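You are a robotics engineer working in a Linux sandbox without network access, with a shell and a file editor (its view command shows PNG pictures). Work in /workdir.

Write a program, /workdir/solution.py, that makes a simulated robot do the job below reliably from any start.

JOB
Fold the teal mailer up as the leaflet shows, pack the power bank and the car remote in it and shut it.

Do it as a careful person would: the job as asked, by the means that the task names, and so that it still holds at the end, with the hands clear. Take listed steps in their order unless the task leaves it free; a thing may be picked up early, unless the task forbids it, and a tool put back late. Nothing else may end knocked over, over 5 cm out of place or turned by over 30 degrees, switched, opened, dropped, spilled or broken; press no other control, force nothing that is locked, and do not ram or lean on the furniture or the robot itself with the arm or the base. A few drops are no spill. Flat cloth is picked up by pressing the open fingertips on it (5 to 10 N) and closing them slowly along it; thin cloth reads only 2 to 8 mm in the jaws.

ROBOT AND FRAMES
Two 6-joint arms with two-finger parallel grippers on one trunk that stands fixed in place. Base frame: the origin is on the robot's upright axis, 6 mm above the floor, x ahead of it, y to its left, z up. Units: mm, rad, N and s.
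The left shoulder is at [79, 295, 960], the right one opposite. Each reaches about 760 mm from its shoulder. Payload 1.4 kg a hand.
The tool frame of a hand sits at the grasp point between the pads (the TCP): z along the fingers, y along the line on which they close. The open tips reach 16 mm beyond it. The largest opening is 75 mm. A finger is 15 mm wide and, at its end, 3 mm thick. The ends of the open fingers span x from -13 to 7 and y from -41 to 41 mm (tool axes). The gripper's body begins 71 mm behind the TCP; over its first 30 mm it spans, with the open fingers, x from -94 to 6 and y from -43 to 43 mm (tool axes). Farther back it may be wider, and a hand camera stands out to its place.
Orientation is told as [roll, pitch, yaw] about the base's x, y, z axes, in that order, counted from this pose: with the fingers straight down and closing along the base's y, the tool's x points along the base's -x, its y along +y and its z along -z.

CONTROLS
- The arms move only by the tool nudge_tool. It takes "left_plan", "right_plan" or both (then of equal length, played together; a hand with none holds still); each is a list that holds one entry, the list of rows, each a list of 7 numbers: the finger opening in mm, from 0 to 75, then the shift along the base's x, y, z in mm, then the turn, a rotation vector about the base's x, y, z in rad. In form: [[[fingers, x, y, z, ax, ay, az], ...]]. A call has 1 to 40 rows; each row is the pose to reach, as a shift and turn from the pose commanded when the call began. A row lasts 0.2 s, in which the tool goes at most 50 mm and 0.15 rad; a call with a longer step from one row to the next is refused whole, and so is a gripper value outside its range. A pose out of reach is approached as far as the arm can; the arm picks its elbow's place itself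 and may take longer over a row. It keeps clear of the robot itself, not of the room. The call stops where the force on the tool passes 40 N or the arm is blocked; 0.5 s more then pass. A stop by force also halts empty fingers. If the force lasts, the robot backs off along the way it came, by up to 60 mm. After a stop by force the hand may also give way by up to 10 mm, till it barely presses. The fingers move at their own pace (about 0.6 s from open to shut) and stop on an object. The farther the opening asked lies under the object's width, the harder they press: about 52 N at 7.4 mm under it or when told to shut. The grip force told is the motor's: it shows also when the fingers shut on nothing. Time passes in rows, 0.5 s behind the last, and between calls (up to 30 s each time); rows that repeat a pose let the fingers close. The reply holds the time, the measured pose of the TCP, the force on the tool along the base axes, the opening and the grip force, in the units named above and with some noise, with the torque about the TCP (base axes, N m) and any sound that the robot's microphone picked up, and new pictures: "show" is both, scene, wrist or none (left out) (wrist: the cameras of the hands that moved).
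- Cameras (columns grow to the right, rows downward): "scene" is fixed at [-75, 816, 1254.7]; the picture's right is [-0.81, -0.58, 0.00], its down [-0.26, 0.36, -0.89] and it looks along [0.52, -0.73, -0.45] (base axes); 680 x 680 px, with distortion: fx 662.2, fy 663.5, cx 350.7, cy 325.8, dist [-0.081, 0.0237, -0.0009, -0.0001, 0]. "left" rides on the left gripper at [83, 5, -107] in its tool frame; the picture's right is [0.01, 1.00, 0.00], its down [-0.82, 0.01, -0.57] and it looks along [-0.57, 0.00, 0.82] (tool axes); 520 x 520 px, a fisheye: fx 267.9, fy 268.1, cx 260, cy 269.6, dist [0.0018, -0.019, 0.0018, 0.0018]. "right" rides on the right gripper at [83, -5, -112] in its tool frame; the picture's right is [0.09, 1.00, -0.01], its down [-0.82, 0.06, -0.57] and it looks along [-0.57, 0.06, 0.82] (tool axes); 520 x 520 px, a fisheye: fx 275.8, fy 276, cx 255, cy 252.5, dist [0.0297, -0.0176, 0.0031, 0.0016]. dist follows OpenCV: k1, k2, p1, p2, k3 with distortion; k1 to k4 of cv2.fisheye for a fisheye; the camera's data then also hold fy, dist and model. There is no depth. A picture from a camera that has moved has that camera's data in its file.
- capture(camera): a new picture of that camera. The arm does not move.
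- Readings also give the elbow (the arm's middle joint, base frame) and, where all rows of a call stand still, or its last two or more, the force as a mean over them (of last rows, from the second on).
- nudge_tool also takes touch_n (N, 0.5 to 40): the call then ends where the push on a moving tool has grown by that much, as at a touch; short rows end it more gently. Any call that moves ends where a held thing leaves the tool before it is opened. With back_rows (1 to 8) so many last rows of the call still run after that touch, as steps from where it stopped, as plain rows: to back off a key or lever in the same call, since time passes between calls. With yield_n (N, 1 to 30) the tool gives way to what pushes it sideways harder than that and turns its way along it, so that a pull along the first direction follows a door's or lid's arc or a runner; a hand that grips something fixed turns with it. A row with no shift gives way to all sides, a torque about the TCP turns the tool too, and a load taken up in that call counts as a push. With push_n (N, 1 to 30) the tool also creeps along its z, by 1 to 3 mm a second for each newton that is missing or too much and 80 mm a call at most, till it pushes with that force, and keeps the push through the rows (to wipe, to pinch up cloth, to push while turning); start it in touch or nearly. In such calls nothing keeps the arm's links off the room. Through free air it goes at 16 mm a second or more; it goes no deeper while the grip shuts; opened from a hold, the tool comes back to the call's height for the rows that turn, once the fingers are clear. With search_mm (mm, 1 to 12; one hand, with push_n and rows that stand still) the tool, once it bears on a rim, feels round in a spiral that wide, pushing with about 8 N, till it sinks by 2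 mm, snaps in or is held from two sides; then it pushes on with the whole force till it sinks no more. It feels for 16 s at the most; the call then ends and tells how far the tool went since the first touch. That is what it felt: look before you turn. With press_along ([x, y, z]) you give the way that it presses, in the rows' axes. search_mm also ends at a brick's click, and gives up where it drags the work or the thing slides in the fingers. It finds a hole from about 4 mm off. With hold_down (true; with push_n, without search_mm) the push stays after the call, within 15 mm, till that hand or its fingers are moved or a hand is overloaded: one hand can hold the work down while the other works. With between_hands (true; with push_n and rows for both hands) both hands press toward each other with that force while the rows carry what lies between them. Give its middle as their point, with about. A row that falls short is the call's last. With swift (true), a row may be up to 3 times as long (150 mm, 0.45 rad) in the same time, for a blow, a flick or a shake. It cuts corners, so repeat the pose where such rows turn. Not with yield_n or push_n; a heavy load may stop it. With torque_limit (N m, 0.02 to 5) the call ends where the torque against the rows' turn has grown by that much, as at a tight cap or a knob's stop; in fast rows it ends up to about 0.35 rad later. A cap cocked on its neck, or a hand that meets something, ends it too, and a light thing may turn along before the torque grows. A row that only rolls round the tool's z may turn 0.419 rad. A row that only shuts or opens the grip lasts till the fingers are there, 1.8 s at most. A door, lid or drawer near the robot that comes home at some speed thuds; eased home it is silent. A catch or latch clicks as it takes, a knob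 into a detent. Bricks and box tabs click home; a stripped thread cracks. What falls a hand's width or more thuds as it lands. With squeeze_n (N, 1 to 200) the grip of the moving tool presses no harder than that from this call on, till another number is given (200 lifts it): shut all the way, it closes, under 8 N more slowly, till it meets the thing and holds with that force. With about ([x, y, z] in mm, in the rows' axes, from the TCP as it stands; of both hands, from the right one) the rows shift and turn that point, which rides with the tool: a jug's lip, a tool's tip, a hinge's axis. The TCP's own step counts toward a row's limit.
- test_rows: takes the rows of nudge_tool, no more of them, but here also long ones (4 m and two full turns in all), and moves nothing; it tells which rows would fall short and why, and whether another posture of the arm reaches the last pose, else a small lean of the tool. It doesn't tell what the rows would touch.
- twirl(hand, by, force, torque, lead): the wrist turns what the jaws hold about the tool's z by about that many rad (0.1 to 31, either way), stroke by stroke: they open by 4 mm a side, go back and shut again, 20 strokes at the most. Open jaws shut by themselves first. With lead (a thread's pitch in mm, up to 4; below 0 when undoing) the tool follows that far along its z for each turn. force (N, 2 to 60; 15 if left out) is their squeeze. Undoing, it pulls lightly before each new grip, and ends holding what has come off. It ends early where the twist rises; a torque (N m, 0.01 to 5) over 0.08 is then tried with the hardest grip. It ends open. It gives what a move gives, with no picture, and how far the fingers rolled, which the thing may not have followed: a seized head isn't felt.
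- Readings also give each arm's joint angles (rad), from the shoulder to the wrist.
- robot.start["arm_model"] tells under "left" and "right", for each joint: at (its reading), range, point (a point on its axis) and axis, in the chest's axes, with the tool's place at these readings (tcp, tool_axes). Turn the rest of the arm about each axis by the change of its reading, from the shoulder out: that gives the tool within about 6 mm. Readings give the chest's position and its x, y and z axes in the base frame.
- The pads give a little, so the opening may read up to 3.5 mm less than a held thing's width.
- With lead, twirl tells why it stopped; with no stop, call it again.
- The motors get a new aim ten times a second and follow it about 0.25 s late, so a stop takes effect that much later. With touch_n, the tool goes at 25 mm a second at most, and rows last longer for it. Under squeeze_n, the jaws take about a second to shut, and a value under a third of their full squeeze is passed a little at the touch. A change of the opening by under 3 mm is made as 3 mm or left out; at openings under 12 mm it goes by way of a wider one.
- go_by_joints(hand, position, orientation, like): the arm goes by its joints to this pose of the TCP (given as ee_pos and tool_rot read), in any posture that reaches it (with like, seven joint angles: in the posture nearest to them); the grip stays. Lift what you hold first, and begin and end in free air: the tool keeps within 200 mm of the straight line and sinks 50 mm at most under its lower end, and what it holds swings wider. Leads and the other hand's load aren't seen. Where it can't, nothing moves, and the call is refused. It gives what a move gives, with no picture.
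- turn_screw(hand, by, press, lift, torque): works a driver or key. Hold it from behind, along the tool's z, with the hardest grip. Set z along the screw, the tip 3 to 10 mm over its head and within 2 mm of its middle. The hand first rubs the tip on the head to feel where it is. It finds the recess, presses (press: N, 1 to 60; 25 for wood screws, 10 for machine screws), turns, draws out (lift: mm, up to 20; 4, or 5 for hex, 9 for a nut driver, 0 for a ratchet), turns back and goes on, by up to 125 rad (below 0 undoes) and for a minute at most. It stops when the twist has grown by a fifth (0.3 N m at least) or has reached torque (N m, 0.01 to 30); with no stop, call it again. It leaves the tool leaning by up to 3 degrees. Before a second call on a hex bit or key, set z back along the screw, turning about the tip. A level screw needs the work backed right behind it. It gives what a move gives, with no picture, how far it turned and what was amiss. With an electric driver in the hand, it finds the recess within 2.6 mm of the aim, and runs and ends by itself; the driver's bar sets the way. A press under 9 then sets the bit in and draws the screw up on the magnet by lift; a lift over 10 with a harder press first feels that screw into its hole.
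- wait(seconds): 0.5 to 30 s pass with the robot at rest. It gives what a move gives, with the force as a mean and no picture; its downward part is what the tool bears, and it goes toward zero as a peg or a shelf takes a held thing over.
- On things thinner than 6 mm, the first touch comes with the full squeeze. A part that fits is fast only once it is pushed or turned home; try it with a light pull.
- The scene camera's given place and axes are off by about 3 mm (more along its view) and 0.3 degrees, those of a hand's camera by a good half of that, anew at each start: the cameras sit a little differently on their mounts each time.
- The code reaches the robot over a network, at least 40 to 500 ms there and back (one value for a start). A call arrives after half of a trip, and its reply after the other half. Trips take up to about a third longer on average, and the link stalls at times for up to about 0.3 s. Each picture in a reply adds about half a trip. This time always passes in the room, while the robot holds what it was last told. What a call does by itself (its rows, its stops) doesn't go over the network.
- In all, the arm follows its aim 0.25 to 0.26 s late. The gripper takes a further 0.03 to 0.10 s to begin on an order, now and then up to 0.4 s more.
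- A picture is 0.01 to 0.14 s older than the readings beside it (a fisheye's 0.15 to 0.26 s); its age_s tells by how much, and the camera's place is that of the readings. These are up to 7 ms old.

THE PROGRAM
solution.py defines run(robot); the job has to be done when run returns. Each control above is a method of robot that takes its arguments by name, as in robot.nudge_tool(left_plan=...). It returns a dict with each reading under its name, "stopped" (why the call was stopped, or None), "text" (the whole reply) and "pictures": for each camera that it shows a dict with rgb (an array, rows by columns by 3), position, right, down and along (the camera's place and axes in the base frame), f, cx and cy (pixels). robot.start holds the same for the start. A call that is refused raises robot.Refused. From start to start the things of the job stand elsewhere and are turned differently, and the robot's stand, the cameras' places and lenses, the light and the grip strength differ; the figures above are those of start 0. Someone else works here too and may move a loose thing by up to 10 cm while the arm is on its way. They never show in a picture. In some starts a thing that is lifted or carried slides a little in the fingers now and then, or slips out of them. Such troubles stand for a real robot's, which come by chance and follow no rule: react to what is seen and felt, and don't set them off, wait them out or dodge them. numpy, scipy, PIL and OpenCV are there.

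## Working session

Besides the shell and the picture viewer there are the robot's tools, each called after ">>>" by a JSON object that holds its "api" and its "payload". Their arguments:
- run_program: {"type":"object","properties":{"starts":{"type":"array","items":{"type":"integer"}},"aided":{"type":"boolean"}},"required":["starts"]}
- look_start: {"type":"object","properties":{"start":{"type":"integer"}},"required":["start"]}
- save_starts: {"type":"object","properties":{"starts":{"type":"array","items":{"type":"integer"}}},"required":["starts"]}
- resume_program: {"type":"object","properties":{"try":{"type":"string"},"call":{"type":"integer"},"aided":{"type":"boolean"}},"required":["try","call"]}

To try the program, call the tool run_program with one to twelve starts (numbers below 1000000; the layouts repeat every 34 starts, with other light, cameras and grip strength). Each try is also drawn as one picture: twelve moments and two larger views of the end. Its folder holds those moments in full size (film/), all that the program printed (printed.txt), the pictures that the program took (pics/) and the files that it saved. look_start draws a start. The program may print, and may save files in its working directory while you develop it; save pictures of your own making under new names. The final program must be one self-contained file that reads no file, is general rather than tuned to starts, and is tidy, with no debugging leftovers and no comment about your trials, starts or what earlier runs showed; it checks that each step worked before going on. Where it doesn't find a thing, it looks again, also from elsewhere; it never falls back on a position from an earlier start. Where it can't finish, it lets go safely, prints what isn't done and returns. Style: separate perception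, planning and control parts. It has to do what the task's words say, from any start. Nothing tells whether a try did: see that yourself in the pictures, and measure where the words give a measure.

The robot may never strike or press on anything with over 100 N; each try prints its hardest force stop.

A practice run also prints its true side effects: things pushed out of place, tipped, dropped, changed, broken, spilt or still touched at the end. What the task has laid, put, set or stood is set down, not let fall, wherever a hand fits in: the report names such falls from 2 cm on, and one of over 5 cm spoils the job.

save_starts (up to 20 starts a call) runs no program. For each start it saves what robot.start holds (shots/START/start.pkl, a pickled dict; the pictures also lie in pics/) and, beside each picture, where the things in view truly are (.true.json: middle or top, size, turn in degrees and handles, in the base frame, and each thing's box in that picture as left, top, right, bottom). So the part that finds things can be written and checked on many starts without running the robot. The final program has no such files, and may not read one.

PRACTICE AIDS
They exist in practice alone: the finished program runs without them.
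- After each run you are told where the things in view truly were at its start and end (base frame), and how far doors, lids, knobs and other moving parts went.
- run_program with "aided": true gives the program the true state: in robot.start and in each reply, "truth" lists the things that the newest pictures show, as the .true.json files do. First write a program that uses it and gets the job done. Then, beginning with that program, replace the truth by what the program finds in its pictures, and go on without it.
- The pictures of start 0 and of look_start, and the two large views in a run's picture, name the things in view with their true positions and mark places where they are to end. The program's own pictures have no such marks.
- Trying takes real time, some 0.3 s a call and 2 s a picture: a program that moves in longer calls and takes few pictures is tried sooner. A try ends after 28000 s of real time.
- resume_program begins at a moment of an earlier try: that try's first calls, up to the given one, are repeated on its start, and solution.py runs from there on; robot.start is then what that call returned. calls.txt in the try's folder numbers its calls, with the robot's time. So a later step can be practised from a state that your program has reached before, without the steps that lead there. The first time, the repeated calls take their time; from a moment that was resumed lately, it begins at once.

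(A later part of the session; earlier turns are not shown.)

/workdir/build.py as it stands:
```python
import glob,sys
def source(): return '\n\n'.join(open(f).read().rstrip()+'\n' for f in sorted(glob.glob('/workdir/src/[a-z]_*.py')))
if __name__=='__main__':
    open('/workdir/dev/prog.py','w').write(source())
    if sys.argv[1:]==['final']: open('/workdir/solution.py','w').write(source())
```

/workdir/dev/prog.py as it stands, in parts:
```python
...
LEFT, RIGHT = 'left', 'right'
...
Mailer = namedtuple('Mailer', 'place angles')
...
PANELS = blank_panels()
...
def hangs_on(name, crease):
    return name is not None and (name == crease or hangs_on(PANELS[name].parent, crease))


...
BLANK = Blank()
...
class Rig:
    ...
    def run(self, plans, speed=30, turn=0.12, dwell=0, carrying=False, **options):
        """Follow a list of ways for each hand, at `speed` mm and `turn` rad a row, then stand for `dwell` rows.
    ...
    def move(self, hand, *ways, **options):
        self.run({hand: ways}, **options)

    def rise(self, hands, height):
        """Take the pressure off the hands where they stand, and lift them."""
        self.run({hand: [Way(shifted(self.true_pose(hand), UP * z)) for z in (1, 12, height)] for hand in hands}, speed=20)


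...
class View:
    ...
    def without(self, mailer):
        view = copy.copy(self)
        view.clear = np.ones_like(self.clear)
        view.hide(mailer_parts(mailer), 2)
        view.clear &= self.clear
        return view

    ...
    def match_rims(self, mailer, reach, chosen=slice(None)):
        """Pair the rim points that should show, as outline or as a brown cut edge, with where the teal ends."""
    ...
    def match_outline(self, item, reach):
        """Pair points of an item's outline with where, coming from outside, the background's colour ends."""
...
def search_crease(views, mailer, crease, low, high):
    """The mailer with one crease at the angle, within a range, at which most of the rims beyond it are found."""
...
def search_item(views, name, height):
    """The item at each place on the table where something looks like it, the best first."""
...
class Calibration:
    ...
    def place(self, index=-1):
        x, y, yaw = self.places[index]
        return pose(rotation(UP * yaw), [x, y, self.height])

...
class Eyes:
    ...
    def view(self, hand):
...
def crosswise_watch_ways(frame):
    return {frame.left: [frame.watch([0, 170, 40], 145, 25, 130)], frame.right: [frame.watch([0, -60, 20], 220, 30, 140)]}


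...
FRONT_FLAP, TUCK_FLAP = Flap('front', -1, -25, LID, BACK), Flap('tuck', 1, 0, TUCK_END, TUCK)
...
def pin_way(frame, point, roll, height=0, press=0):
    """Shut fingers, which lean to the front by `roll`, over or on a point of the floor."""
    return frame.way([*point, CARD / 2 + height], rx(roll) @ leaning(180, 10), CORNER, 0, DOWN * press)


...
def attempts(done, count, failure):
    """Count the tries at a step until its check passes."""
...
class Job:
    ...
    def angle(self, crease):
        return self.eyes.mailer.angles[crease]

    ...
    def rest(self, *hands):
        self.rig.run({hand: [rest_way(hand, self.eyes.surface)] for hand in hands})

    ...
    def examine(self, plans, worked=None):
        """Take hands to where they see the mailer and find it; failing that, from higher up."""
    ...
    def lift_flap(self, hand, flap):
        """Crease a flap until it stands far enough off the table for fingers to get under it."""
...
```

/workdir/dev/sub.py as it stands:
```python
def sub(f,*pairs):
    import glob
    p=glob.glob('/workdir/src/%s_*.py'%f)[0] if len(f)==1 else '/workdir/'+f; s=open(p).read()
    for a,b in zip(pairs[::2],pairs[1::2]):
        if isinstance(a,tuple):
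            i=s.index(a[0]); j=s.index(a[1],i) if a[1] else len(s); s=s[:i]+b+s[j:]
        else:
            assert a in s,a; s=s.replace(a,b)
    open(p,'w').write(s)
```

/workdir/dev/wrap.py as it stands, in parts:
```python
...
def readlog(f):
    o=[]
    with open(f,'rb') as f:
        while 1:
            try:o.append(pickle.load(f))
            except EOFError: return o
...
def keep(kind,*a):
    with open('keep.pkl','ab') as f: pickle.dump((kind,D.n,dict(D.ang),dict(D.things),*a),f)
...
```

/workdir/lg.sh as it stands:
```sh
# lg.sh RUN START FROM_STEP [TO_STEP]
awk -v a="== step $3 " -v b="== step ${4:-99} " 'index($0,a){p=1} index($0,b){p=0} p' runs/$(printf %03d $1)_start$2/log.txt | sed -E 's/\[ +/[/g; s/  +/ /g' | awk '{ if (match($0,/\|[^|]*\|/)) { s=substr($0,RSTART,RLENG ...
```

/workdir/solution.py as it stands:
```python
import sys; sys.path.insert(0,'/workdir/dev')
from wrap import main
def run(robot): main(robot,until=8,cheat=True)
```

```bash
cd /workdir
python3 - <<'E'
import sys; sys.path.insert(0,'dev')
from sub import sub
sub('d',('def search_crease','def search_place'),'''def search_crease(views, mailer, crease, low, likely, high):
    """The mailer with one crease at the angle, within a range, at which most of the rims beyond it are found."""
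    chosen = np.array([hangs_on(name, crease) for name in PANELS])[BLANK.rim_owners]
    angles = np.arange(low, high + 1, 3.0)
    trials = [Mailer(mailer.place, {**mailer.angles, crease: angle}) for angle in angles]
    scores = [sum(len(some.owners) - 0.35 * some.due for some in (view.match_rims(trial, 3, chosen) for view in views))
              for trial in trials]
    return trials[int(np.argmax(ndimage.gaussian_filter1d(scores, 0.8) - 0.04 * np.abs(angles - likely)))]


''')
sub('e','''`worked` gives the range of angles for each crease that may have changed much."""
        angles = {**self.mailer.angles, **{name: np.mean(limits) for name, limits in worked.items()}}''','''`worked` gives the least, the likely and the greatest angle of the creases worked on."""
        angles = {**self.mailer.angles, **{name: likely for name, (_, likely, _) in worked.items()}}''')
sub('g',"{flap.name: (0, 40)}","{flap.name: (0, 10, 40)}",
('    def raise_front','    def hold_front'),'''    def fold_front(self):
        """Fold the front wall right over; the frame's right hand stays on it and so pins the mailer to the table."""
        rig, frame = self.rig, self.frame(self.side)
        for attempt in attempts(lambda: self.angle('front') > 135, 3, 'the front wall could not be folded'):
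            if attempt:
                self.release_front()
            self.rest(frame.left)
            self.lift_flap(frame.right, FRONT_FLAP)
            frame = self.frame(self.side)
            sweep, pin = partial(sweep_way, frame, -1), partial(pin_way, frame, (0, 12), -35)
            rig.run({frame.left: [pin(60), pin(12)], frame.right: [sweep(45, 25, 110), sweep(11, 48, 76)]})
            rig.move(frame.left, pin(), pin(press=22), speed=6)
            rig.move(frame.right, sweep(5, 48, 66), *[sweep(angle, 48) for angle in (7, 20, 40, 60, 80)], sweep(100, 45),
                     sweep(120, 40), sweep(140, 35), sweep(155, 30), sweep(168, 30),
                     pin_way(frame, (-22, -20), 42, 10, 12), pin_way(frame, (-22, -33), 55, 8, 20), speed=8)
            rig.rise([frame.left], 70)
            self.examine({frame.left: crosswise_watch_ways(frame)[frame.left]},
                         {'front': (0, 160, 175), **both('front ear', (-90, -70, 0))})

    def release_front(self):
        frame = self.frame(self.side)
        sweep = partial(sweep_way, frame, -1)
        self.rig.move(frame.right, sweep(150, 50, 30, 3), sweep(120, 45, 38), sweep(80, 45), sweep(55, 45, 60),
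                      sweep(55, 45, 110), speed=10)
        self.examine(crosswise_watch_ways(frame), {'front': (0, 95, 120), **both('front ear', (-60, -42, 10))})

    def fold_back(self):
        rig, hand = self.rig, self.frame(self.side).left
        for attempt in attempts(lambda: self.angle('back') > 82, 3, 'the back wall does not stand'):
            if self.angle('back') < 10:
                self.lift_flap(hand, TUCK_FLAP)
            frame = self.frame(self.side)
            sweep = partial(sweep_way, frame, 1)
            rig.move(hand, sweep(20, 20, 255), sweep(4, 48, 230))
            rig.move(hand, sweep(1.6, 48, 220), sweep(1.7, 48, 200), speed=8)
            rig.move(hand, *[sweep(*row) for row in (
                (10, 48, 196), (25, 48, 188), (45, 45, 182), (65, 45, 170), (85, 45, 150), (100, 45, 140), (115, 45, 135),
                (135, 45, 130))], speed=15)
            rig.move(hand, *[sweep(*row) for row in (
                (138, 45, 90), (140, 40, 48, 3), (150, 30, 48, 6), (160, 25, 48, 10), (165, 20, 48, 14),
                (169, 15, 48, 22 + 3 * attempt))], speed=8, dwell=20)
            rig.move(hand, *[sweep(*row) for row in (
                (140, 40, 48, 2), (120, 45), (100, 48), (80, 48), (60, 48), (30, 48, 130))], speed=15)
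            self.examine({hand: crosswise_watch_ways(frame)[hand]},
                         {'back': (0, 90, 115), 'lid': (-25, -10, 10), **both('back ear', (-60, -40, 10))})
        self.release_front()

''',
"{'back': (55, 100), ear: (-40, 110)}","{'back': (55, 82, 100), ear: (-50, 83, 110)}",
"{'back': (55, 100), hand + ' outer': (0, 70)}","{'back': (55, 82, 100), hand + ' outer': (0, 48, 70)}",
"{'back': (55, 100)}","{'back': (55, 88, 100)}",
"{hand + ' outer': (30, 100), hand + ' top': (20, 100), hand + ' inner': (20, 110)}","{hand + ' outer': (30, 90, 100), hand + ' top': (20, 90, 100), hand + ' inner': (20, 90, 110)}",
"{'tuck': (20, 110), 'left wing': (30, 120), 'right wing': (30, 120)}","{'tuck': (20, 70, 110), **both('wing', (30, 92, 120))}",
"{'lid': (30, 95), 'tuck': (60, 110)}","{'lid': (30, 90, 95), 'tuck': (60, 90, 110)}",
"self.raise_front","self.fold_front","self.raise_back","self.fold_back",
"class Job:",'''def both(part, value):
    return {side + ' ' + part: value for side in (LEFT, RIGHT)}


class Job:''')
E
python3 build.py; cat dev/mock.py
```

```text
"""python dev/mock.py START x_c side [first last]: kinematic dry run of the job's steps"""
import sys,os; sys.path.insert(0,'/workdir/dev')
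import wrap as W
from wrap import *
from scipy.spatial.transform import Rotation as Rot
def caller():
    f=sys._getframe(2)
    while f.f_code.co_name in ('move','run','look_from','rise','rest','tour','examine','send','rows','command','nudge_tool'): f=f.f_back
    return '%s+%d'%(f.f_code.co_name,f.f_lineno-f.f_code.co_firstlineno)
NOTES={}
def note(kind,v): k=(caller(),kind); NOTES[k]=max(NOTES.get(k,-1e9),v)
def real_hand(op):
    f=gripper_parts(op)[:2]
    return np.vstack([filled(p) for p in f+[corners((-94,6),(-43,43),(-53,-101)),corners((-75,-13),(-31,31),(-101,-165)),corners((68,98),(-15,15),(-95,-125))]])[::3]
class Mock:
    class Refused(Exception): pass
    def __init__(s,n):
        d,s.T=cam.load(n); s.start=dict(d); s.r=dict(s.start); s.g=Rig(s); s.q={h:s.g.joints(h) for h in HANDS}; s.P=dict(s.g.ordered); s.hold=0; s.n=0
    def nudge_tool(s,**k):
        s.r=r=dict(s.r); r['stopped']=None; r['text']='click'; A=dict(s.P); hs=[h for h in HANDS if h+'_plan' in k]; s.n+=1
        for i in range(len(k[hs[0]+'_plan'][0])):
            for h in hs:
                row=k[h+'_plan'][0][i]; G=displaced(A[h],np.array(row[1:])); d=difference(G,s.P[h])
                assert np.linalg.norm(d[:3])<=50 and np.linalg.norm(d[3:])<=.15 and 0<=row[0]<=75
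                q=s.g.arms[h].solve(G,s.q[h]); L=s.g.arms[h].limits
                if q is None or (q<L[:,0]).any() or (q>L[:,1]).any(): note(h+' OUT OF REACH',999 if q is None else np.argmax(np.maximum(L[:,0]-q,q-L[:,1]))+1)
                if q is not None: s.q[h]=q
                s.P[h]=G; r[h+'_ee_pos']=G[:3,3].tolist(); r[h+'_tool_rot']=Rot.from_matrix(G[:3,:3]@leaning(180).T).as_euler('xyz').tolist()
                r[h+'_joint angles']=np.insert(s.q[h],2,0).tolist(); r[h+'_opening']=max(row[0],62) if k.get('squeeze_n',200)<15 and row[0]>20 else max(s.hold,row[0])
            r['time']+=.2; C={}
            for h in HANDS:
                _,pts,ax=s.g.arms[h].forward(s.q[h]); c=apply(s.P[h],[-44,0,-166]); out=ax[4]*np.sign(ax[4]@(pts[4]-c))
                C[h]=np.vstack([apply(s.P[h],real_hand(r[h+'_opening']))]+[p+30*np.vstack([np.eye(3),-np.eye(3)]) for p in (c,c+45*out,pts[3])])
                if meets_trunk(C[h]+[5,0,5]): note(h+' trunk',1)
                if C[h][-60:,2].min()<s.z+12: note(h+' wrist low',s.z-C[h][-60:,2].min())
            d,ix=spatial.KDTree(C[LEFT]).query(C[RIGHT]); j=d.argmin(); d=d[j]
            if d<35: note('hands near',-d)
            if d<20 and os.environ.get('V'): print(caller(),round(d),apply(inverse(s.P[LEFT]),C[LEFT][ix[j]]),apply(inverse(s.P[RIGHT]),C[RIGHT][j]),apply(inverse(e.mailer.place),C[RIGHT][j]))
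        r['time']+=.7; return r
_cmd=Arm.command
def command(s,way,joints):
    if os.environ.get('NF'): way=way._replace(force=None)
    if s.posture(way,joints,.02) is None:
        o=_cmd(s,way._replace(force=None),joints); note('leant',np.degrees(np.linalg.norm(difference(o[0],way.pose)[3:])))
    return _cmd(s,way,joints)
Arm.command=command; Rig.run=W._run
REST=dict(front=84,back=88,lid=0,tuck=16,ear=80,outer=45,top=0,inner=0,wing=100)
def follow(s,views,worked):
    a=dict(s.mailer.angles)
    for k,(lo,hi) in worked.items(): a[k]=np.clip(REST[k.split()[-1]],lo,hi)
    if any('ear' in k for k in worked) and 'back' in worked: a['back']=75
    if any('inner' in k for k in worked): a.update({k:90 for k in worked})
    if worked.get('lid',(0,0))[1]>80: a['lid']=90
    s.mailer=Mailer(s.mailer.place,a); return True
Eyes.follow_mailer=follow; Eyes.view=lambda s,h:None; Eyes.sight_blank=lambda s,v:True; Eyes.sight_item=lambda s,*a,**k:True; Job.check_hold=lambda *a:None
class Tab:
    room=clearance=lambda s,p:np.full(p.shape[:-1],300.)
if __name__=='__main__':
    n,xc,side=map(int,sys.argv[1:4]); first,last=map(int,sys.argv[4:6] or (1,99))
    m=Mock(n); job=Job(m); e=job.eyes; t=m.T['teal mailer']; m.z=e.calibration.height=t['centre'][2]; e.table=Tab()
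    e.mailer=Mailer(pose(rz(t['yaw']),t['centre']),FLAT); e.items={k:Item(k,pose(rz(m.T[k]['yaw']),m.T[k]['centre']),np.array(m.T[k]['size'])) for k in USUAL_SIZES}
    job.side,job.crosswise,job.facing=side,pose(rz(90-90*side),[xc,-55*side,m.z]),pose(rz(-90),[max(425,xc),0,m.z]); job.rest(*HANDS)
    ds=prog.drag_stroke
    def drag(rig,table,blank,goal):
        sh,tu=slide_between(blank,goal); e.mailer=Mailer(slid(blank,sh*.7,np.clip(tu,-40,40)),FLAT); return ds(rig,table,blank,goal)
    prog.drag_stroke=drag
    for i,(name,step) in enumerate(job.steps()):
        if first<=i<=last:
            try: step()
            except Trouble as x: print('TROUBLE',name,x,[f.name+str(f.lineno) for f in traceback.extract_tb(x.__traceback__)][1:3])
    print('calls',m.n,'time %.0f'%m.r['time'],'; '.join('%s %s %.0f'%(*k,v) for k,v in NOTES.items()))
```

```bash
cd /workdir && python3 - <<'E'
import sys; sys.path.insert(0,'dev')
from sub import sub
sub('dev/mock.py',("    for k,(lo,hi) in worked","    s.mailer=Mailer(s.mailer.place,a)"),"    for k,(lo,li,hi) in worked.items(): a[k]=16 if li==10 else li\n")
E
for a in "28 405 1" "7 365 -1" "5 490 1"; do NF=1 python3 dev/mock.py $a 2 8; done; sed -i 's/until=8/until=11/' solution.py; nproc
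```

```text
calls 145 time 352 lay_crosswise+8 leant 10; lay_crosswise+9 leant 10; fold_front+12 hands near -25; fold_back+9 hands near -26; fold_back+12 hands near -29
calls 141 time 347 lay_crosswise+8 left trunk 1; lay_crosswise+9 left trunk 1; lay_crosswise+9 hands near -28; fold_front+12 hands near -25; fold_back+9 hands near -26; fold_back+12 hands near -29
calls 141 time 345 lift_flap+11 leant 2; lift_flap+13 leant 4; fold_front+12 hands near -25; fold_back+9 hands near -26; fold_back+12 hands near -29; fold_ears+6 leant 4; right_back+4 leant 10; right_back+7 leant 4
2
```

>>> {"api": "run_program", "payload": {"starts": [22,28,7], "aided": true}}

```text
start 22: the program ran to its end; ended at 213 s after 118 calls; force stops 0; side effects: none; picture: runs/072_start22/film.png
truly, at the start (base frame, mm): teal mailer middle [383.0, -29.0, 732.0], turned -91.0 degrees; power bank middle [547.0, -272.0, 738.0], turned 104.0 degrees; teal mailer inside top [387.0, -30.0, 734.0], turned -91.0 degrees; car remote middle [282.0, 168.0, 739.0], turned 119.0 degrees; teal mailer left front ear middle [304.0, 79.0, 732.0], turned to -0.0 degrees (shut 90.0, open 0.0); teal mailer left outer wall middle [384.0, 88.0, 732.0], turned to -0.0 degrees (shut 90.0, open 0.0); teal mailer left wall top middle [385.0, 120.0, 732.0], turned to 0.0 degrees (shut 90.0, open 0.0); teal mailer front wall middle [302.0, -29.0, 732.0], turned to 0.0 degrees (shut 90.0, open 0.0); teal mailer left inner wall middle [385.0, 152.0, 732.0], turned to 0.0 degrees (shut 90.0, open 0.0); teal mailer left back ear middle [464.0, 77.0, 732.0], turned to 0.0 degrees (shut 90.0, open 0.0); teal mailer back wall middle [465.0, -30.0, 732.0], turned to -0.0 degrees (shut 90.0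, open 0.0); teal mailer right front ear middle [302.0, -136.0, 732.0], turned to -0.0 degrees (shut 90.0, open 0.0); teal mailer right outer wall middle [382.0, -147.0, 732.0], turned to -0.0 degrees (shut 90.0, open 0.0); teal mailer left lid wing middle [546.0, 67.0, 732.0], turned to 0.0 degrees (shut 90.0, open 0.0); teal mailer lid middle [545.0, -31.0, 732.0], turned to -0.0 degrees (shut 90.0, open 0.0); teal mailer right back ear middle [462.0, -138.0, 732.0], turned to 0.0 degrees (shut 90.0, open 0.0)
truly, at the end (base frame, mm): teal mailer middle [383.0, -29.0, 732.0], turned -91.0 degrees; power bank middle [547.0, -272.0, 738.0], turned 104.0 degrees; teal mailer inside top [387.0, -30.0, 734.0], turned -91.0 degrees; car remote middle [282.0, 168.0, 739.0], turned 119.0 degrees; teal mailer left outer wall middle [384.0, 88.0, 732.0], turned to -0.0 degrees (shut 90.0, open 0.0); teal mailer left wall top middle [385.0, 120.0, 732.0], turned to 0.0 degrees (shut 90.0, open 0.0); teal mailer left inner wall middle [385.0, 152.0, 732.0], turned to 0.0 degrees (shut 90.0, open 0.0); teal mailer left front ear middle [304.0, 79.0, 732.0], turned to -0.0 degrees (shut 90.0, open 0.0); teal mailer left back ear middle [464.0, 77.0, 732.0], turned to 0.0 degrees (shut 90.0, open 0.0); teal mailer front wall middle [302.0, -29.0, 732.0], turned to 0.0 degrees (shut 90.0, open 0.0); teal mailer back wall middle [465.0, -30.0, 732.0], turned to -0.0 degrees (shut 90.0, open 0.0); teal mailer left lid wing middle [546.0, 67.0, 732.0], turned to 0.0 degrees (shut 90.0, open 0.0); teal mailer lid middle [545.0, -31.0, 732.0], turned to -0.0 degrees (shut 90.0, open 0.0); teal mailer right lid wing middle [544.0, -129.0, 732.0], turned to 0.0 degrees (shut 90.0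, open 0.0); teal mailer right back ear middle [462.0, -138.0, 732.0], turned to 0.0 degrees (shut 90.0, open 0.0); teal mailer right inner wall middle [381.0, -211.0, 732.0], turned to 0.0 degrees (shut 90.0, open 0.0)
truly, parts that move: teal mailer left front ear turns from 90 (shut) to 0 (open) degrees: -0 at the start, -0 to -0 on the way, -0 at the end; teal mailer left outer wall turns from 90 (shut) to 0 (open) degrees: -0 at the start, -0 to -0 on the way, -0 at the end; teal mailer left wall top turns from 90 (shut) to 0 (open) degrees: 0 at the start, 0 to 0 on the way, 0 at the end; teal mailer front wall turns from 90 (shut) to 0 (open) degrees: 0 at the start, 0 to 0 on the way, 0 at the end; teal mailer left inner wall turns from 90 (shut) to 0 (open) degrees: 0 at the start, 0 to 0 on the way, 0 at the end; teal mailer left back ear turns from 90 (shut) to 0 (open) degrees: 0 at the start, 0 to 0 on the way, 0 at the end; teal mailer back wall turns from 90 (shut) to 0 (open) degrees: -0 at the start, -0 to -0 on the way, -0 at the end; teal mailer right front ear turns from 90 (shut) to 0 (open) degrees: -0 at the start, -0 to -0 on the way, -0 at the end

start 28: the program ran to its end; ended at 297 s after 143 calls; force stops 1, the hardest at 43 N; side effects: post box front is still touched; post box lid is still touched; post box flap is still touched; picture: runs/072_start28/film.png
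truly, at the start (base frame, mm): teal mailer middle [516.0, 54.0, 746.0], turned 47.0 degrees; power bank middle [457.0, 319.0, 752.0], turned 37.0 degrees; teal mailer inside top [513.0, 57.0, 748.0], turned 47.0 degrees; car remote middle [655.0, -404.0, 753.0], turned 133.0 degrees; teal mailer tuck flap middle [343.0, 217.0, 746.0], turned to -0.0 degrees (shut 90.0, open 0.0); teal mailer lid middle [398.0, 165.0, 746.0], turned to -0.0 degrees (shut 90.0, open 0.0); teal mailer right lid wing middle [465.0, 237.0, 746.0], turned to 0.0 degrees (shut 90.0, open 0.0); teal mailer left lid wing middle [331.0, 94.0, 746.0], turned to 0.0 degrees (shut 90.0, open 0.0); teal mailer back wall middle [457.0, 110.0, 746.0], turned to -0.0 degrees (shut 90.0, open 0.0); teal mailer right back ear middle [531.0, 188.0, 746.0], turned to 0.0 degrees (shut 90.0, open 0.0); teal mailer left back ear middle [384.0, 30.0, 746.0], turned to 0.0 degrees (shut 90.0, open 0.0); teal mailer right outer wall middle [597.0, 140.0, 746.0], turned to -0.0 degrees (shut 90.0, open 0.0); teal mailer left outer wall middle [436.0, -31.0, 746.0], turned to -0.0 degrees (shut 90.0, open 0.0); teal mailer right wall top middle [619.0, 164.0, 746.0], turned to 0.0 degrees (shut 90.0, open 0.0); teal mailer left wall top middle [414.0, -55.0, 746.0], turned to 0.0 degrees (shut 90.0, open 0.0); teal mailer right inner wall middle [640.0, 187.0, 746.0], turned to 0.0 degrees (shut 90.0, open 0.0)
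truly, at the end (base frame, mm): teal mailer middle [404.0, -46.0, 747.0], turned 1.0 degrees; power bank middle [455.0, 399.0, 752.0], turned 14.0 degrees; teal mailer inside top [404.0, -42.0, 748.0], turned 1.0 degrees; car remote middle [655.0, -404.0, 753.0], turned 133.0 degrees; teal mailer front wall middle [404.0, -73.0, 761.0], turned to 150.4 degrees (shut 90.0, open 0.0); teal mailer back wall middle [403.0, -17.0, 763.0], turned to 146.2 degrees (shut 90.0, open 0.0); teal mailer lid middle [404.0, -81.0, 811.0], turned to -5.7 degrees (shut 90.0, open 0.0); teal mailer left front ear middle [304.0, -85.0, 774.0], turned to -48.2 degrees (shut 90.0, open 0.0); teal mailer left lid wing middle [306.0, -83.0, 810.0], turned to 0.3 degrees (shut 90.0, open 0.0); teal mailer left back ear middle [296.0, -14.0, 768.0], turned to -21.3 degrees (shut 90.0, open 0.0); teal mailer tuck flap middle [404.0, -142.0, 856.0], turned to 9.3 degrees (shut 90.0, open 0.0); teal mailer left outer wall middle [286.0, -48.0, 745.0], turned to -0.3 degrees (shut 90.0, open 0.0); teal mailer right front ear middle [504.0, -80.0, 776.0], turned to -48.2 degrees (shut 90.0, open 0.0); teal mailer right lid wing middle [502.0, -79.0, 813.0], turned to 0.1 degrees (shut 90.0, open 0.0); teal mailer right back ear middle [509.0, -9.0, 770.0], turned to -21.4 degrees (shut 90.0, open 0.0); teal mailer left wall top middle [254.0, -49.0, 745.0], turned to -0.0 degrees (shut 90.0, open 0.0)
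truly, parts that move: teal mailer tuck flap turns from 90 (shut) to 0 (open) degrees: -0 at the start, -0 to 41.5 on the way, 9.3 at the end; teal mailer lid turns from 90 (shut) to 0 (open) degrees: -0 at the start, -5.7 to 7.9 on the way, -5.7 at the end; teal mailer right lid wing turns from 90 (shut) to 0 (open) degrees: 0 at the start, 0 to 0.1 on the way, 0.1 at the end; teal mailer left lid wing turns from 90 (shut) to 0 (open) degrees: 0 at the start, 0 to 0.3 on the way, 0.3 at the end; teal mailer back wall turns from 90 (shut) to 0 (open) degrees: -0 at the start, -0 to 146.2 on the way, 146.2 at the end; teal mailer right back ear turns from 90 (shut) to 0 (open) degrees: 0 at the start, -21.4 to 0.2 on the way, -21.4 at the end; teal mailer left back ear turns from 90 (shut) to 0 (open) degrees: 0 at the start, -21.3 to 0.1 on the way, -21.3 at the end; teal mailer right outer wall turns from 90 (shut) to 0 (open) degrees: -0 at the start, -0 to -0 on the way, 0 at the end

start 7: the program ran to its end; ended at 236 s after 119 calls; force stops 1, the hardest at 45 N; side effects: post box front is still touched; post box lid is still touched; post box flap is still touched; picture: runs/072_start7/film.png
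truly, at the start (base frame, mm): teal mailer middle [289.0, -32.0, 747.0], turned -98.0 degrees; power bank middle [430.0, 204.0, 754.0], turned 85.0 degrees; teal mailer inside top [293.0, -33.0, 749.0], turned -98.0 degrees; car remote middle [296.0, -424.0, 754.0], turned -146.0 degrees; teal mailer left outer wall middle [307.0, 84.0, 747.0], turned to -0.0 degrees (shut 90.0, open 0.0); teal mailer left front ear middle [226.0, 86.0, 747.0], turned to -0.0 degrees (shut 90.0, open 0.0); teal mailer front wall middle [209.0, -20.0, 747.0], turned to -0.0 degrees (shut 90.0, open 0.0); teal mailer left wall top middle [311.0, 116.0, 747.0], turned to 0.0 degrees (shut 90.0, open 0.0); teal mailer left back ear middle [384.0, 63.0, 747.0], turned to 0.0 degrees (shut 90.0, open 0.0); teal mailer back wall middle [370.0, -44.0, 747.0], turned to -0.0 degrees (shut 90.0, open 0.0); teal mailer left inner wall middle [316.0, 147.0, 747.0], turned to 0.0 degrees (shut 90.0, open 0.0); teal mailer right inner wall middle [263.0, -212.0, 747.0], turned to 0.0 degrees (shut 90.0, open 0.0); teal mailer right back ear middle [353.0, -151.0, 747.0], turned to 0.0 degrees (shut 90.0, open 0.0); teal mailer right wall top middle [268.0, -180.0, 747.0], turned to 0.0 degrees (shut 90.0, open 0.0); teal mailer right lid wing middle [435.0, -153.0, 747.0], turned to 0.0 degrees (shut 90.0, open 0.0); teal mailer right front ear middle [194.0, -127.0, 747.0], turned to -0.0 degrees (shut 90.0, open 0.0)
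truly, at the end (base frame, mm): teal mailer middle [398.0, 46.0, 747.0], turned 179.0 degrees; power bank middle [476.0, 343.0, 754.0], turned -175.0 degrees; teal mailer inside top [398.0, 42.0, 749.0], turned 179.0 degrees; teal mailer front wall middle [399.0, 75.0, 763.0], turned to 148.4 degrees (shut 90.0, open 0.0); teal mailer back wall middle [398.0, 18.0, 764.0], turned to 146.0 degrees (shut 90.0, open 0.0); teal mailer lid middle [399.0, 81.0, 812.0], turned to -5.4 degrees (shut 90.0, open 0.0); teal mailer right front ear middle [297.0, 86.0, 775.0], turned to -43.4 degrees (shut 90.0, open 0.0); teal mailer right lid wing middle [301.0, 84.0, 813.0], turned to 0.1 degrees (shut 90.0, open 0.0); teal mailer right back ear middle [291.0, 14.0, 770.0], turned to -20.6 degrees (shut 90.0, open 0.0); teal mailer tuck flap middle [400.0, 142.0, 858.0], turned to 8.2 degrees (shut 90.0, open 0.0); teal mailer right outer wall middle [281.0, 49.0, 748.0], turned to 0.2 degrees (shut 90.0, open 0.0); teal mailer left front ear middle [500.0, 82.0, 775.0], turned to -43.4 degrees (shut 90.0, open 0.0); teal mailer left lid wing middle [497.0, 80.0, 813.0], turned to 0.1 degrees (shut 90.0, open 0.0); teal mailer left back ear middle [504.0, 10.0, 770.0], turned to -20.6 degrees (shut 90.0, open 0.0); teal mailer right wall top middle [248.0, 49.0, 748.0], turned to -0.0 degrees (shut 90.0, open 0.0); teal mailer left outer wall middle [516.0, 44.0, 748.0], turned to 0.2 degrees (shut 90.0, open 0.0)
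truly, parts that move: teal mailer left outer wall turns from 90 (shut) to 0 (open) degrees: -0 at the start, -0 to 0.2 on the way, 0.2 at the end; teal mailer left front ear turns from 90 (shut) to 0 (open) degrees: -0 at the start, -66.9 to -0 on the way, -43.4 at the end; teal mailer front wall turns from 90 (shut) to 0 (open) degrees: -0 at the start, -0 to 158.4 on the way, 148.4 at the end; teal mailer left wall top turns from 90 (shut) to 0 (open) degrees: 0 at the start, 0 to 0 on the way, 0 at the end; teal mailer left back ear turns from 90 (shut) to 0 (open) degrees: 0 at the start, -20.6 to 0.1 on the way, -20.6 at the end; teal mailer back wall turns from 90 (shut) to 0 (open) degrees: -0 at the start, -0 to 146 on the way, 146 at the end; teal mailer left inner wall turns from 90 (shut) to 0 (open) degrees: 0 at the start, 0 to 0 on the way, 0 at the end; teal mailer right inner wall turns from 90 (shut) to 0 (open) degrees: 0 at the start, 0 to 0 on the way, -0 at the end
```

```bash
cd /workdir && bash lg.sh 72 22 1; bash lg.sh 72 28 3; bash lg.sh 72 7 3
```

```text
== step 1 clear
81 reach_for+15 r e[0 -1 1] F[0 -3 0] o75/0 |383 -29 y-91|
 ITEM power bank NOT SEEN ([547.0, -272.0, 738.0], 104.0, [92.0, 54.0, 15.0], 0)
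83 reach_for+18 r e[0 0 0] F[0 2 1] o75/0 
 ITEM power bank [548.5 -280.4] -77 [91.3 53.6] ([547.0, -272.0, 738.0], 104.0, [92.0, 54.0, 15.0], 0)
85 reach_for+15 r e[-1 -1 1] F[-1 -3 0] o75/0 
 ITEM power bank NOT SEEN ([547.0, -272.0, 738.0], 104.0, [92.0, 54.0, 15.0], 0)
87 reach_for+18 r e[0 0 -1] F[0 1 -1] o75/0 
 ITEM power bank [548.7 -280.7] -77 [91.2 53.6] ([547.0, -272.0, 738.0], 104.0, [92.0, 54.0, 15.0], 0)
89 reach_for+15 r e[0 -1 -1] F[-1 3 0] o75/0 
 ITEM power bank NOT SEEN ([547.0, -272.0, 738.0], 104.0, [92.0, 54.0, 15.0], 0)
91 reach_for+18 r e[0 0 -2] F[1 1 0] o75/0 
 ITEM power bank [549.1 -280.5] -78 [91.6 53.8] ([547.0, -272.0, 738.0], 104.0, [92.0, 54.0, 15.0], 0)
93 reach_for+15 r e[-1 0 1] F[0 -3 -1] o75/0 
 ITEM power bank NOT SEEN ([547.0, -272.0, 738.0], 104.0, [92.0, 54.0, 15.0], 0)
95 reach_for+18 r e[-1 0 0] F[0 -2 0] o75/0 
 ITEM power bank [548.4 -281. ] -78 [91.3 53.6] ([547.0, -272.0, 738.0], 104.0, [92.0, 54.0, 15.0], 0)
97 reach_for+15 r e[0 0 0] F[-1 2 0] o75/0 
 ITEM power bank NOT SEEN ([547.0, -272.0, 738.0], 104.0, [92.0, 54.0, 15.0], 0)
99 reach_for+18 r e[0 0 -1] F[2 0 -1] o75/0 
 ITEM power bank [548.5 -280.6] -77 [91.3 53.6] ([547.0, -272.0, 738.0], 104.0, [92.0, 54.0, 15.0], 0)
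101 reach_for+15 r e[-1 -1 0] F[1 0 -1] o75/0 
 ITEM power bank NOT SEEN ([547.0, -272.0, 738.0], 104.0, [92.0, 54.0, 15.0], 0)
103 reach_for+18 r e[-1 1 1] F[0 -2 1] o75/0 
 ITEM power bank [548.3 -280.7] 102 [91.1 53.5] ([547.0, -272.0, 738.0], 104.0, [92.0, 54.0, 15.0], 0)
105 reach_for+15 r e[-1 0 0] F[0 -2 0] o75/0 
 ITEM power bank [548.1 -281.6] -78 [90.5 53.1] ([547.0, -272.0, 738.0], 104.0, [92.0, 54.0, 15.0], 0)
107 reach_for+15 r e[-1 0 1] F[0 -3 0] o75/0 
 ITEM power bank NOT SEEN ([547.0, -272.0, 738.0], 104.0, [92.0, 54.0, 15.0], 0)
109 reach_for+18 r e[0 -1 -1] F[1 -1 -2] o75/0 
 ITEM power bank [548.8 -280.5] -77 [91.5 53.7] ([547.0, -272.0, 738.0], 104.0, [92.0, 54.0, 15.0], 0)
111 reach_for+15 r e[0 0 1] F[0 1 0] o75/0 
 ITEM power bank NOT SEEN ([547.0, -272.0, 738.0], 104.0, [92.0, 54.0, 15.0], 0)
113 reach_for+18 r e[-1 0 -1] F[0 -2 0] o75/0 
 ITEM power bank [548.2 -280.5] -78 [91.2 53.5] ([547.0, -272.0, 738.0], 104.0, [92.0, 54.0, 15.0], 0)
115 reach_for+15 r e[-1 1 2] F[-1 -3 -1] o75/0 
 ITEM power bank NOT SEEN ([547.0, -272.0, 738.0], 104.0, [92.0, 54.0, 15.0], 0)
117 reach_for+18 r e[0 0 -1] F[0 0 -1] o75/0 
 ITEM power bank [548.7 -280.6] -77 [91.4 53.7] ([547.0, -272.0, 738.0], 104.0, [92.0, 54.0, 15.0], 0)
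== FAILED Trouble the power bank is not to be reached
cpu 16 {'lfe': 0, 'lo': 0, 'lt': 0, 'front': 0, 'li': 0, 'lbe': 0, 'back': 0, 'rfe': 0, 'ro': 0, 'lw': 0, 'lid': 0, 'rbe': 0, 'ri': 0, 'rt': 0, 'rw': 0, 'tuck': 0}
== step 3 front
115 fold_front+6 l e[0 -1 -1] F[-3 -1 -2] o0/39 |407 -51 y0|
116 lift_flap+5 r e[0 0 1] F[0 0 0] o75/0 
 SEEN 0s [412.3 -50.3] 0.1
118 lift_flap+7 r e[-1 -1 -2] F[0 -2 22] o75/0 
119 lift_flap+8 r e[-1 -3 -2] F[0 -4 24] o68/14 
120 lift_flap+9 r e[-1 -2 -2] F[1 -3 23] o68/13 
121 lift_flap+11 r e[-1 1 -6] F[-1 -6 18] o59/6 |407 -50 y0|front=42
122 lift_flap+12 r e[0 -8 4] F[2 0 2] o75/0 |407 -45 y0|front=18
123 lift_flap+13 r e[0 -1 0] F[2 1 0] o75/0 |406 -45 y0|
 SEEN 0s [411.3 -43.7] 0.1 front=17(18)
125 fold_front+10 l e[1 0 1] F[1 0 1] o0/40 r e[-1 0 1] F[-2 1 2] o0/44 
126 fold_front+11 l e[-2 4 -5] F[0 1 20] o0/39 |406 -44 y0|
127 fold_front+12 r e[-3 0 -1] F[0 3 16] o0/44 |406 -44 y-1|lfe=-68 rfe=-68 front=157
128 fold_front+15 l e[0 -1 -1] F[1 1 0] o0/39 
129 fold_front+16 l e[0 -1 0] F[2 -1 -1] o0/39 front=159
 SEEN 0s [412.6 -42.6] -0.2 front=159(159) lfe=-67(-67) rfe=-66(-67)
== step 4 back
131 lift_flap+5 l e[0 0 2] F[1 1 0] o69/0 |406 -44 y0|
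 SEEN 0s [411.3 -44. ] -0.5
133 lift_flap+7 l e[0 3 -2] F[-1 1 19] o68/0 
134 lift_flap+8 l e[-1 3 -2] F[1 2 20] o61/6 
135 lift_flap+9 l e[-1 2 -2] F[0 3 20] o61/6 
136 lift_flap+11 l e[0 -2 -5] F[-2 6 18] o54/6 tuck=42
137 lift_flap+12 l e[-1 8 6] F[1 0 2] o75/0 tuck=16
138 lift_flap+13 l e[0 1 0] F[1 1 -1] o75/0 |407 -44 y0|
 SEEN 0s [411.8 -44.1] -0.5 tuck=14(16)
140 fold_back+7 l e[-1 1 0] F[-2 -1 2] o0/43 
141 fold_back+8 l e[0 1 -1] F[0 0 -1] o0/42 
142 fold_back+9 l e[-1 -1 3] F[-2 1 2] o0/43 |407 -45 y-1|tuck=18 lid=8 back=130
 > 143 stops so far: 1, the hardest at 43 N
 > 143 stopped in row 20 (left hand): the force on the tool passed its limit at 43 N (the readings are from after the stop); the commanded pose is now the measured one
143 fold_back+12 l e[-6 -6 25] F[0 5 14] o0/0 |404 -46 y1 t1|tuck=9 lid=-5 back=146 rbe=-21 lbe=-21 lfe=-49 rfe=-49 front=150
== FAILED Halted stopped in row 20 (left hand): the force on the tool passed its limit at 43 N (the readings are from after the stop); the commanded pose is now the measured one
cpu 21 {'tuck': 9, 'lid': -5, 'rw': 0, 'lw': 0, 'back': 146, 'rbe': -21, 'lbe': -21, 'ro': 0, 'lo': 0, 'rt': 0, 'lt': 0, 'ri': 0, 'li': 0, 'lfe': -49, 'rfe': -49, 'front': 150}
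== step 3 front
91 fold_front+6 r e[1 -1 0] F[3 0 -1] o0/41 |402 57 y180|
92 lift_flap+5 l e[1 -1 1] F[1 0 0] o75/0 
 SEEN 0s [403.4 52.8] 179.1
94 lift_flap+7 l e[0 -3 -2] F[-2 2 21] o75/0 |401 57 y180|
95 lift_flap+8 l e[0 -4 -2] F[2 -3 21] o68/12 |401 59 y179|
96 lift_flap+9 l e[0 -4 -2] F[2 -3 20] o68/12 
97 lift_flap+11 l e[-2 8 -10] F[-1 -2 15] o45/0 |402 54 y180|front=16
98 lift_flap+12 l e[1 -4 7] F[1 -1 2] o75/0 |402 47 y180|
99 lift_flap+13 l e[0 1 0] F[-1 0 0] o75/0 
 SEEN 0s [404.8 43.2] 179.7 front=16(16)
101 fold_front+10 r e[-1 0 0] F[0 0 2] o0/41 l e[-1 -1 1] F[3 1 1] o0/41 
102 fold_front+11 r e[1 5 -5] F[-1 0 19] o0/40 
103 fold_front+12 l e[4 0 -2] F[2 4 17] o0/41 |402 46 y-180|lfe=-67 front=157 rfe=-67
104 fold_front+15 r e[0 -1 -2] F[-1 -1 -2] o0/41 lfe=-65 rfe=-65
105 fold_front+16 r e[0 0 -1] F[-2 1 1] o0/41 
 SEEN 0s [405.3 42.6] 179.9 front=158(158) lfe=-64(-65) rfe=-64(-65)
== step 4 back
107 lift_flap+5 r e[-2 0 1] F[0 0 1] o69/0 
 SEEN 0s [405.9 43. ] 179.9
109 lift_flap+7 r e[0 3 -2] F[1 -1 20] o69/0 
110 lift_flap+8 r e[1 2 -2] F[1 3 21] o61/8 
111 lift_flap+9 r e[1 2 -2] F[0 4 21] o61/8 
112 lift_flap+11 r e[0 -3 -5] F[3 7 16] o56/6 tuck=43
113 lift_flap+12 r e[0 8 5] F[-2 -1 2] o74/0 tuck=16
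114 lift_flap+13 r e[1 0 -1] F[-2 0 -1] o75/0 
 SEEN 0s [405.5 43.6] -180.0 tuck=15(16)
116 fold_back+7 r e[1 0 0] F[-1 0 1] o0/38 
117 fold_back+8 r e[0 1 -1] F[-2 1 -1] o0/39 
118 fold_back+9 r e[1 -1 2] F[2 1 1] o0/38 back=131 lid=8 tuck=18
 > 119 stops so far: 1, the hardest at 45 N
 > 119 stopped in row 20 (right hand): the force on the tool passed its limit at 45 N (the readings are from after the stop); the commanded pose is now the measured one
119 fold_back+12 r e[5 -7 26] F[-2 4 12] o0/0 |398 46 y179|lfe=-44 front=148 lbe=-20 back=146 rbe=-20 rfe=-44 lid=-5 tuck=8
== FAILED Halted stopped in row 20 (right hand): the force on the tool passed its limit at 45 N (the readings are from after the stop); the commanded pose is now the measured one
cpu 14 {'lo': 0, 'lfe': -44, 'front': 148, 'lt': 0, 'lbe': -20, 'back': 146, 'li': 0, 'ri': 0, 'rbe': -20, 'rt': 0, 'rw': 0, 'rfe': -44, 'ro': 0, 'lid': -5, 'tuck': 8, 'lw': 0}
```

```bash
cd /workdir && python3 - <<'E'
import sys; sys.path.insert(0,'dev')
from sub import sub
sub('g',"""(150, 30, 48, 6), (160, 25, 48, 10), (165, 20, 48, 14),
                (169, 15, 48, 22 + 3 * attempt))], speed=8, dwell=20)""","""(150, 30, 48, 6), (156, 22, 48, 10),
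                (160, 15, 48, 15 + 3 * attempt))], speed=8, dwell=30)""")
E
python3 build.py; ls runs/072_start28 | grep state; cat dev/draw.py; cat > dev/t12.py <<'E'
import sys; sys.path.insert(0,'/workdir/dev')
from wrap import *
L=[e for e in readlog(sys.argv[1]+'/keep.pkl') if e[0]=='item']
ims=[]
for i in map(int,sys.argv[2:]):
    _,n,ang,things,views,name,mailer,ok,it=L[i]
    vs=[v.without(mailer) for v in views]; v=vs[0]; im=np.ascontiguousarray(np.clip(v.rgb*(0.6+0.4*v.clear[...,None]),0,255).astype(np.uint8))
    for item,fit in search_item(vs,name,mailer.place[2,3]-1.5+8):
        print(n,name,item.place[:3,3],item.size,fit)
        m=v.match_outline(item,3)
        for p in m.pixels: cv2.circle(im,p.astype(int),1,(255,0,0),-1)
    ims.append(im)
cv2.imwrite('/tmp/a.png',np.hstack(ims)[...,::-1])
E
python3 dev/t12.py runs/072_start22 0 1
```

```text
state_1_86_161.5.pkl
state_2_99_187.8.pkl
state_3_114_219.2.pkl
state_4_130_262.7.pkl
from prog import *
def draw(v,m,reach=2,scale=1,gamma=.7):
    im=(255*(v.rgb/255.)**gamma).astype(np.uint8); im[v.clear==0]//=2
    im=cv2.resize(im,None,fx=scale,fy=scale,interpolation=cv2.INTER_CUBIC)
    if m is not None:
        P=unfold(m); mt=v.match_rims(m,reach); e=v.rim_errors(P,mt)
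        c=lambda p:tuple(np.round(((p+.5)*scale-.5)*8).astype(int).tolist())
        for p in v.pixels(carried(P,BLANK.rim_owners,BLANK.rim)): cv2.circle(im,c(p),4,(255,0,255),-1,cv2.LINE_AA,3)
        for p,n,k in zip(mt.pixels,mt.normals,e): cv2.line(im,c(p),c(p+n*k*8),(255,255,0) if k>0 else (255,0,0),2 if scale>1 else 1,cv2.LINE_AA,3)
    return im
82 power bank [ 265.9 -195.2  739.9] [93.1 54.7 16. ] 0.2714285714285714
82 power bank [ 824.5 -120.   739.9] [92.1 54.1 16. ] 0.23728813559322035
84 power bank [ 548.5 -280.4  739.9] [91.3 53.6 16. ] 0.987012987012987
84 power bank [ 855.7 -185.7  739.9] [93.1 54.7 16. ] 0.46835443037974683
```

View /tmp/a.png

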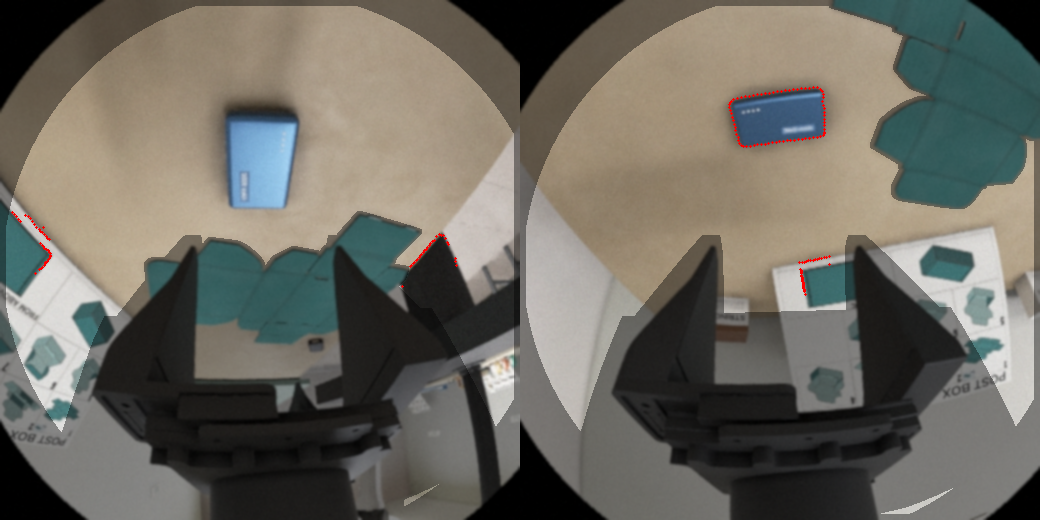

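>>> {"api": "resume_program", "payload": {"try": "072_start28", "call": 130, "aided": true}}

```text
start 28: the program ran to its end; ended at 509 s after 98 calls; force stops 0; side effects: post box front is still touched; picture: runs/073_start28/film.png
truly, at the start (base frame, mm): teal mailer middle [516.0, 54.0, 746.0], turned 47.0 degrees; power bank middle [457.0, 319.0, 752.0], turned 37.0 degrees; teal mailer inside top [513.0, 57.0, 748.0], turned 47.0 degrees; car remote middle [655.0, -404.0, 753.0], turned 133.0 degrees; teal mailer tuck flap middle [343.0, 217.0, 746.0], turned to -0.0 degrees (shut 90.0, open 0.0); teal mailer lid middle [398.0, 165.0, 746.0], turned to -0.0 degrees (shut 90.0, open 0.0); teal mailer right lid wing middle [465.0, 237.0, 746.0], turned to 0.0 degrees (shut 90.0, open 0.0); teal mailer left lid wing middle [331.0, 94.0, 746.0], turned to 0.0 degrees (shut 90.0, open 0.0); teal mailer back wall middle [457.0, 110.0, 746.0], turned to -0.0 degrees (shut 90.0, open 0.0); teal mailer right back ear middle [531.0, 188.0, 746.0], turned to 0.0 degrees (shut 90.0, open 0.0); teal mailer left back ear middle [384.0, 30.0, 746.0], turned to 0.0 degrees (shut 90.0, open 0.0); teal mailer right outer wall middle [597.0, 140.0, 746.0], turned to -0.0 degrees (shut 90.0, open 0.0); teal mailer left outer wall middle [436.0, -31.0, 746.0], turned to -0.0 degrees (shut 90.0, open 0.0); teal mailer right wall top middle [619.0, 164.0, 746.0], turned to 0.0 degrees (shut 90.0, open 0.0); teal mailer left wall top middle [414.0, -55.0, 746.0], turned to 0.0 degrees (shut 90.0, open 0.0); teal mailer right inner wall middle [640.0, 187.0, 746.0], turned to 0.0 degrees (shut 90.0, open 0.0)
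truly, at the end (base frame, mm): teal mailer middle [428.0, -2.0, 746.0], turned -91.0 degrees; power bank middle [455.0, 399.0, 752.0], turned 14.0 degrees; teal mailer inside top [432.0, -2.0, 748.0], turned -91.0 degrees; car remote middle [655.0, -404.0, 753.0], turned 133.0 degrees; teal mailer right front ear middle [396.0, -87.0, 774.0], turned to 88.1 degrees (shut 90.0, open 0.0); teal mailer front wall middle [375.0, -1.0, 775.0], turned to 89.3 degrees (shut 90.0, open 0.0); teal mailer right back ear middle [456.0, -89.0, 774.0], turned to 86.7 degrees (shut 90.0, open 0.0); teal mailer right outer wall middle [426.0, -120.0, 747.0], turned to 0.8 degrees (shut 90.0, open 0.0); teal mailer back wall middle [481.0, -3.0, 776.0], turned to 89.8 degrees (shut 90.0, open 0.0); teal mailer right wall top middle [425.0, -152.0, 747.0], turned to 0.7 degrees (shut 90.0, open 0.0); teal mailer left lid wing middle [483.0, 95.0, 856.0], turned to 0.1 degrees (shut 90.0, open 0.0); teal mailer right lid wing middle [480.0, -101.0, 856.0], turned to -2.4 degrees (shut 90.0, open 0.0); teal mailer lid middle [481.0, -3.0, 855.0], turned to -0.3 degrees (shut 90.0, open 0.0); teal mailer left wall top middle [430.0, 83.0, 806.0], turned to 69.8 degrees (shut 90.0, open 0.0); teal mailer tuck flap middle [476.0, -3.0, 931.0], turned to 13.0 degrees (shut 90.0, open 0.0); teal mailer left inner wall middle [430.0, 79.0, 778.0], turned to 107.6 degrees (shut 90.0, open 0.0)
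truly, parts that move: teal mailer tuck flap turns from 90 (shut) to 0 (open) degrees: -0 at the start, -0 to 40.7 on the way, 13 at the end; teal mailer lid turns from 90 (shut) to 0 (open) degrees: -0 at the start, -14.9 to 7.9 on the way, -0.3 at the end; teal mailer right lid wing turns from 90 (shut) to 0 (open) degrees: 0 at the start, -15.3 to 0.1 on the way, -2.4 at the end; teal mailer left lid wing turns from 90 (shut) to 0 (open) degrees: 0 at the start, -15.3 to 1.4 on the way, 0.1 at the end; teal mailer back wall turns from 90 (shut) to 0 (open) degrees: -0 at the start, -0 to 152.8 on the way, 89.8 at the end; teal mailer right back ear turns from 90 (shut) to 0 (open) degrees: 0 at the start, -46 to 162.5 on the way, 86.7 at the end; teal mailer left back ear turns from 90 (shut) to 0 (open) degrees: 0 at the start, -46 to 162.1 on the way, 89.5 at the end; teal mailer right outer wall turns from 90 (shut) to 0 (open) degrees: -0 at the start, -0 to 4 on the way, 0.8 at the end
```

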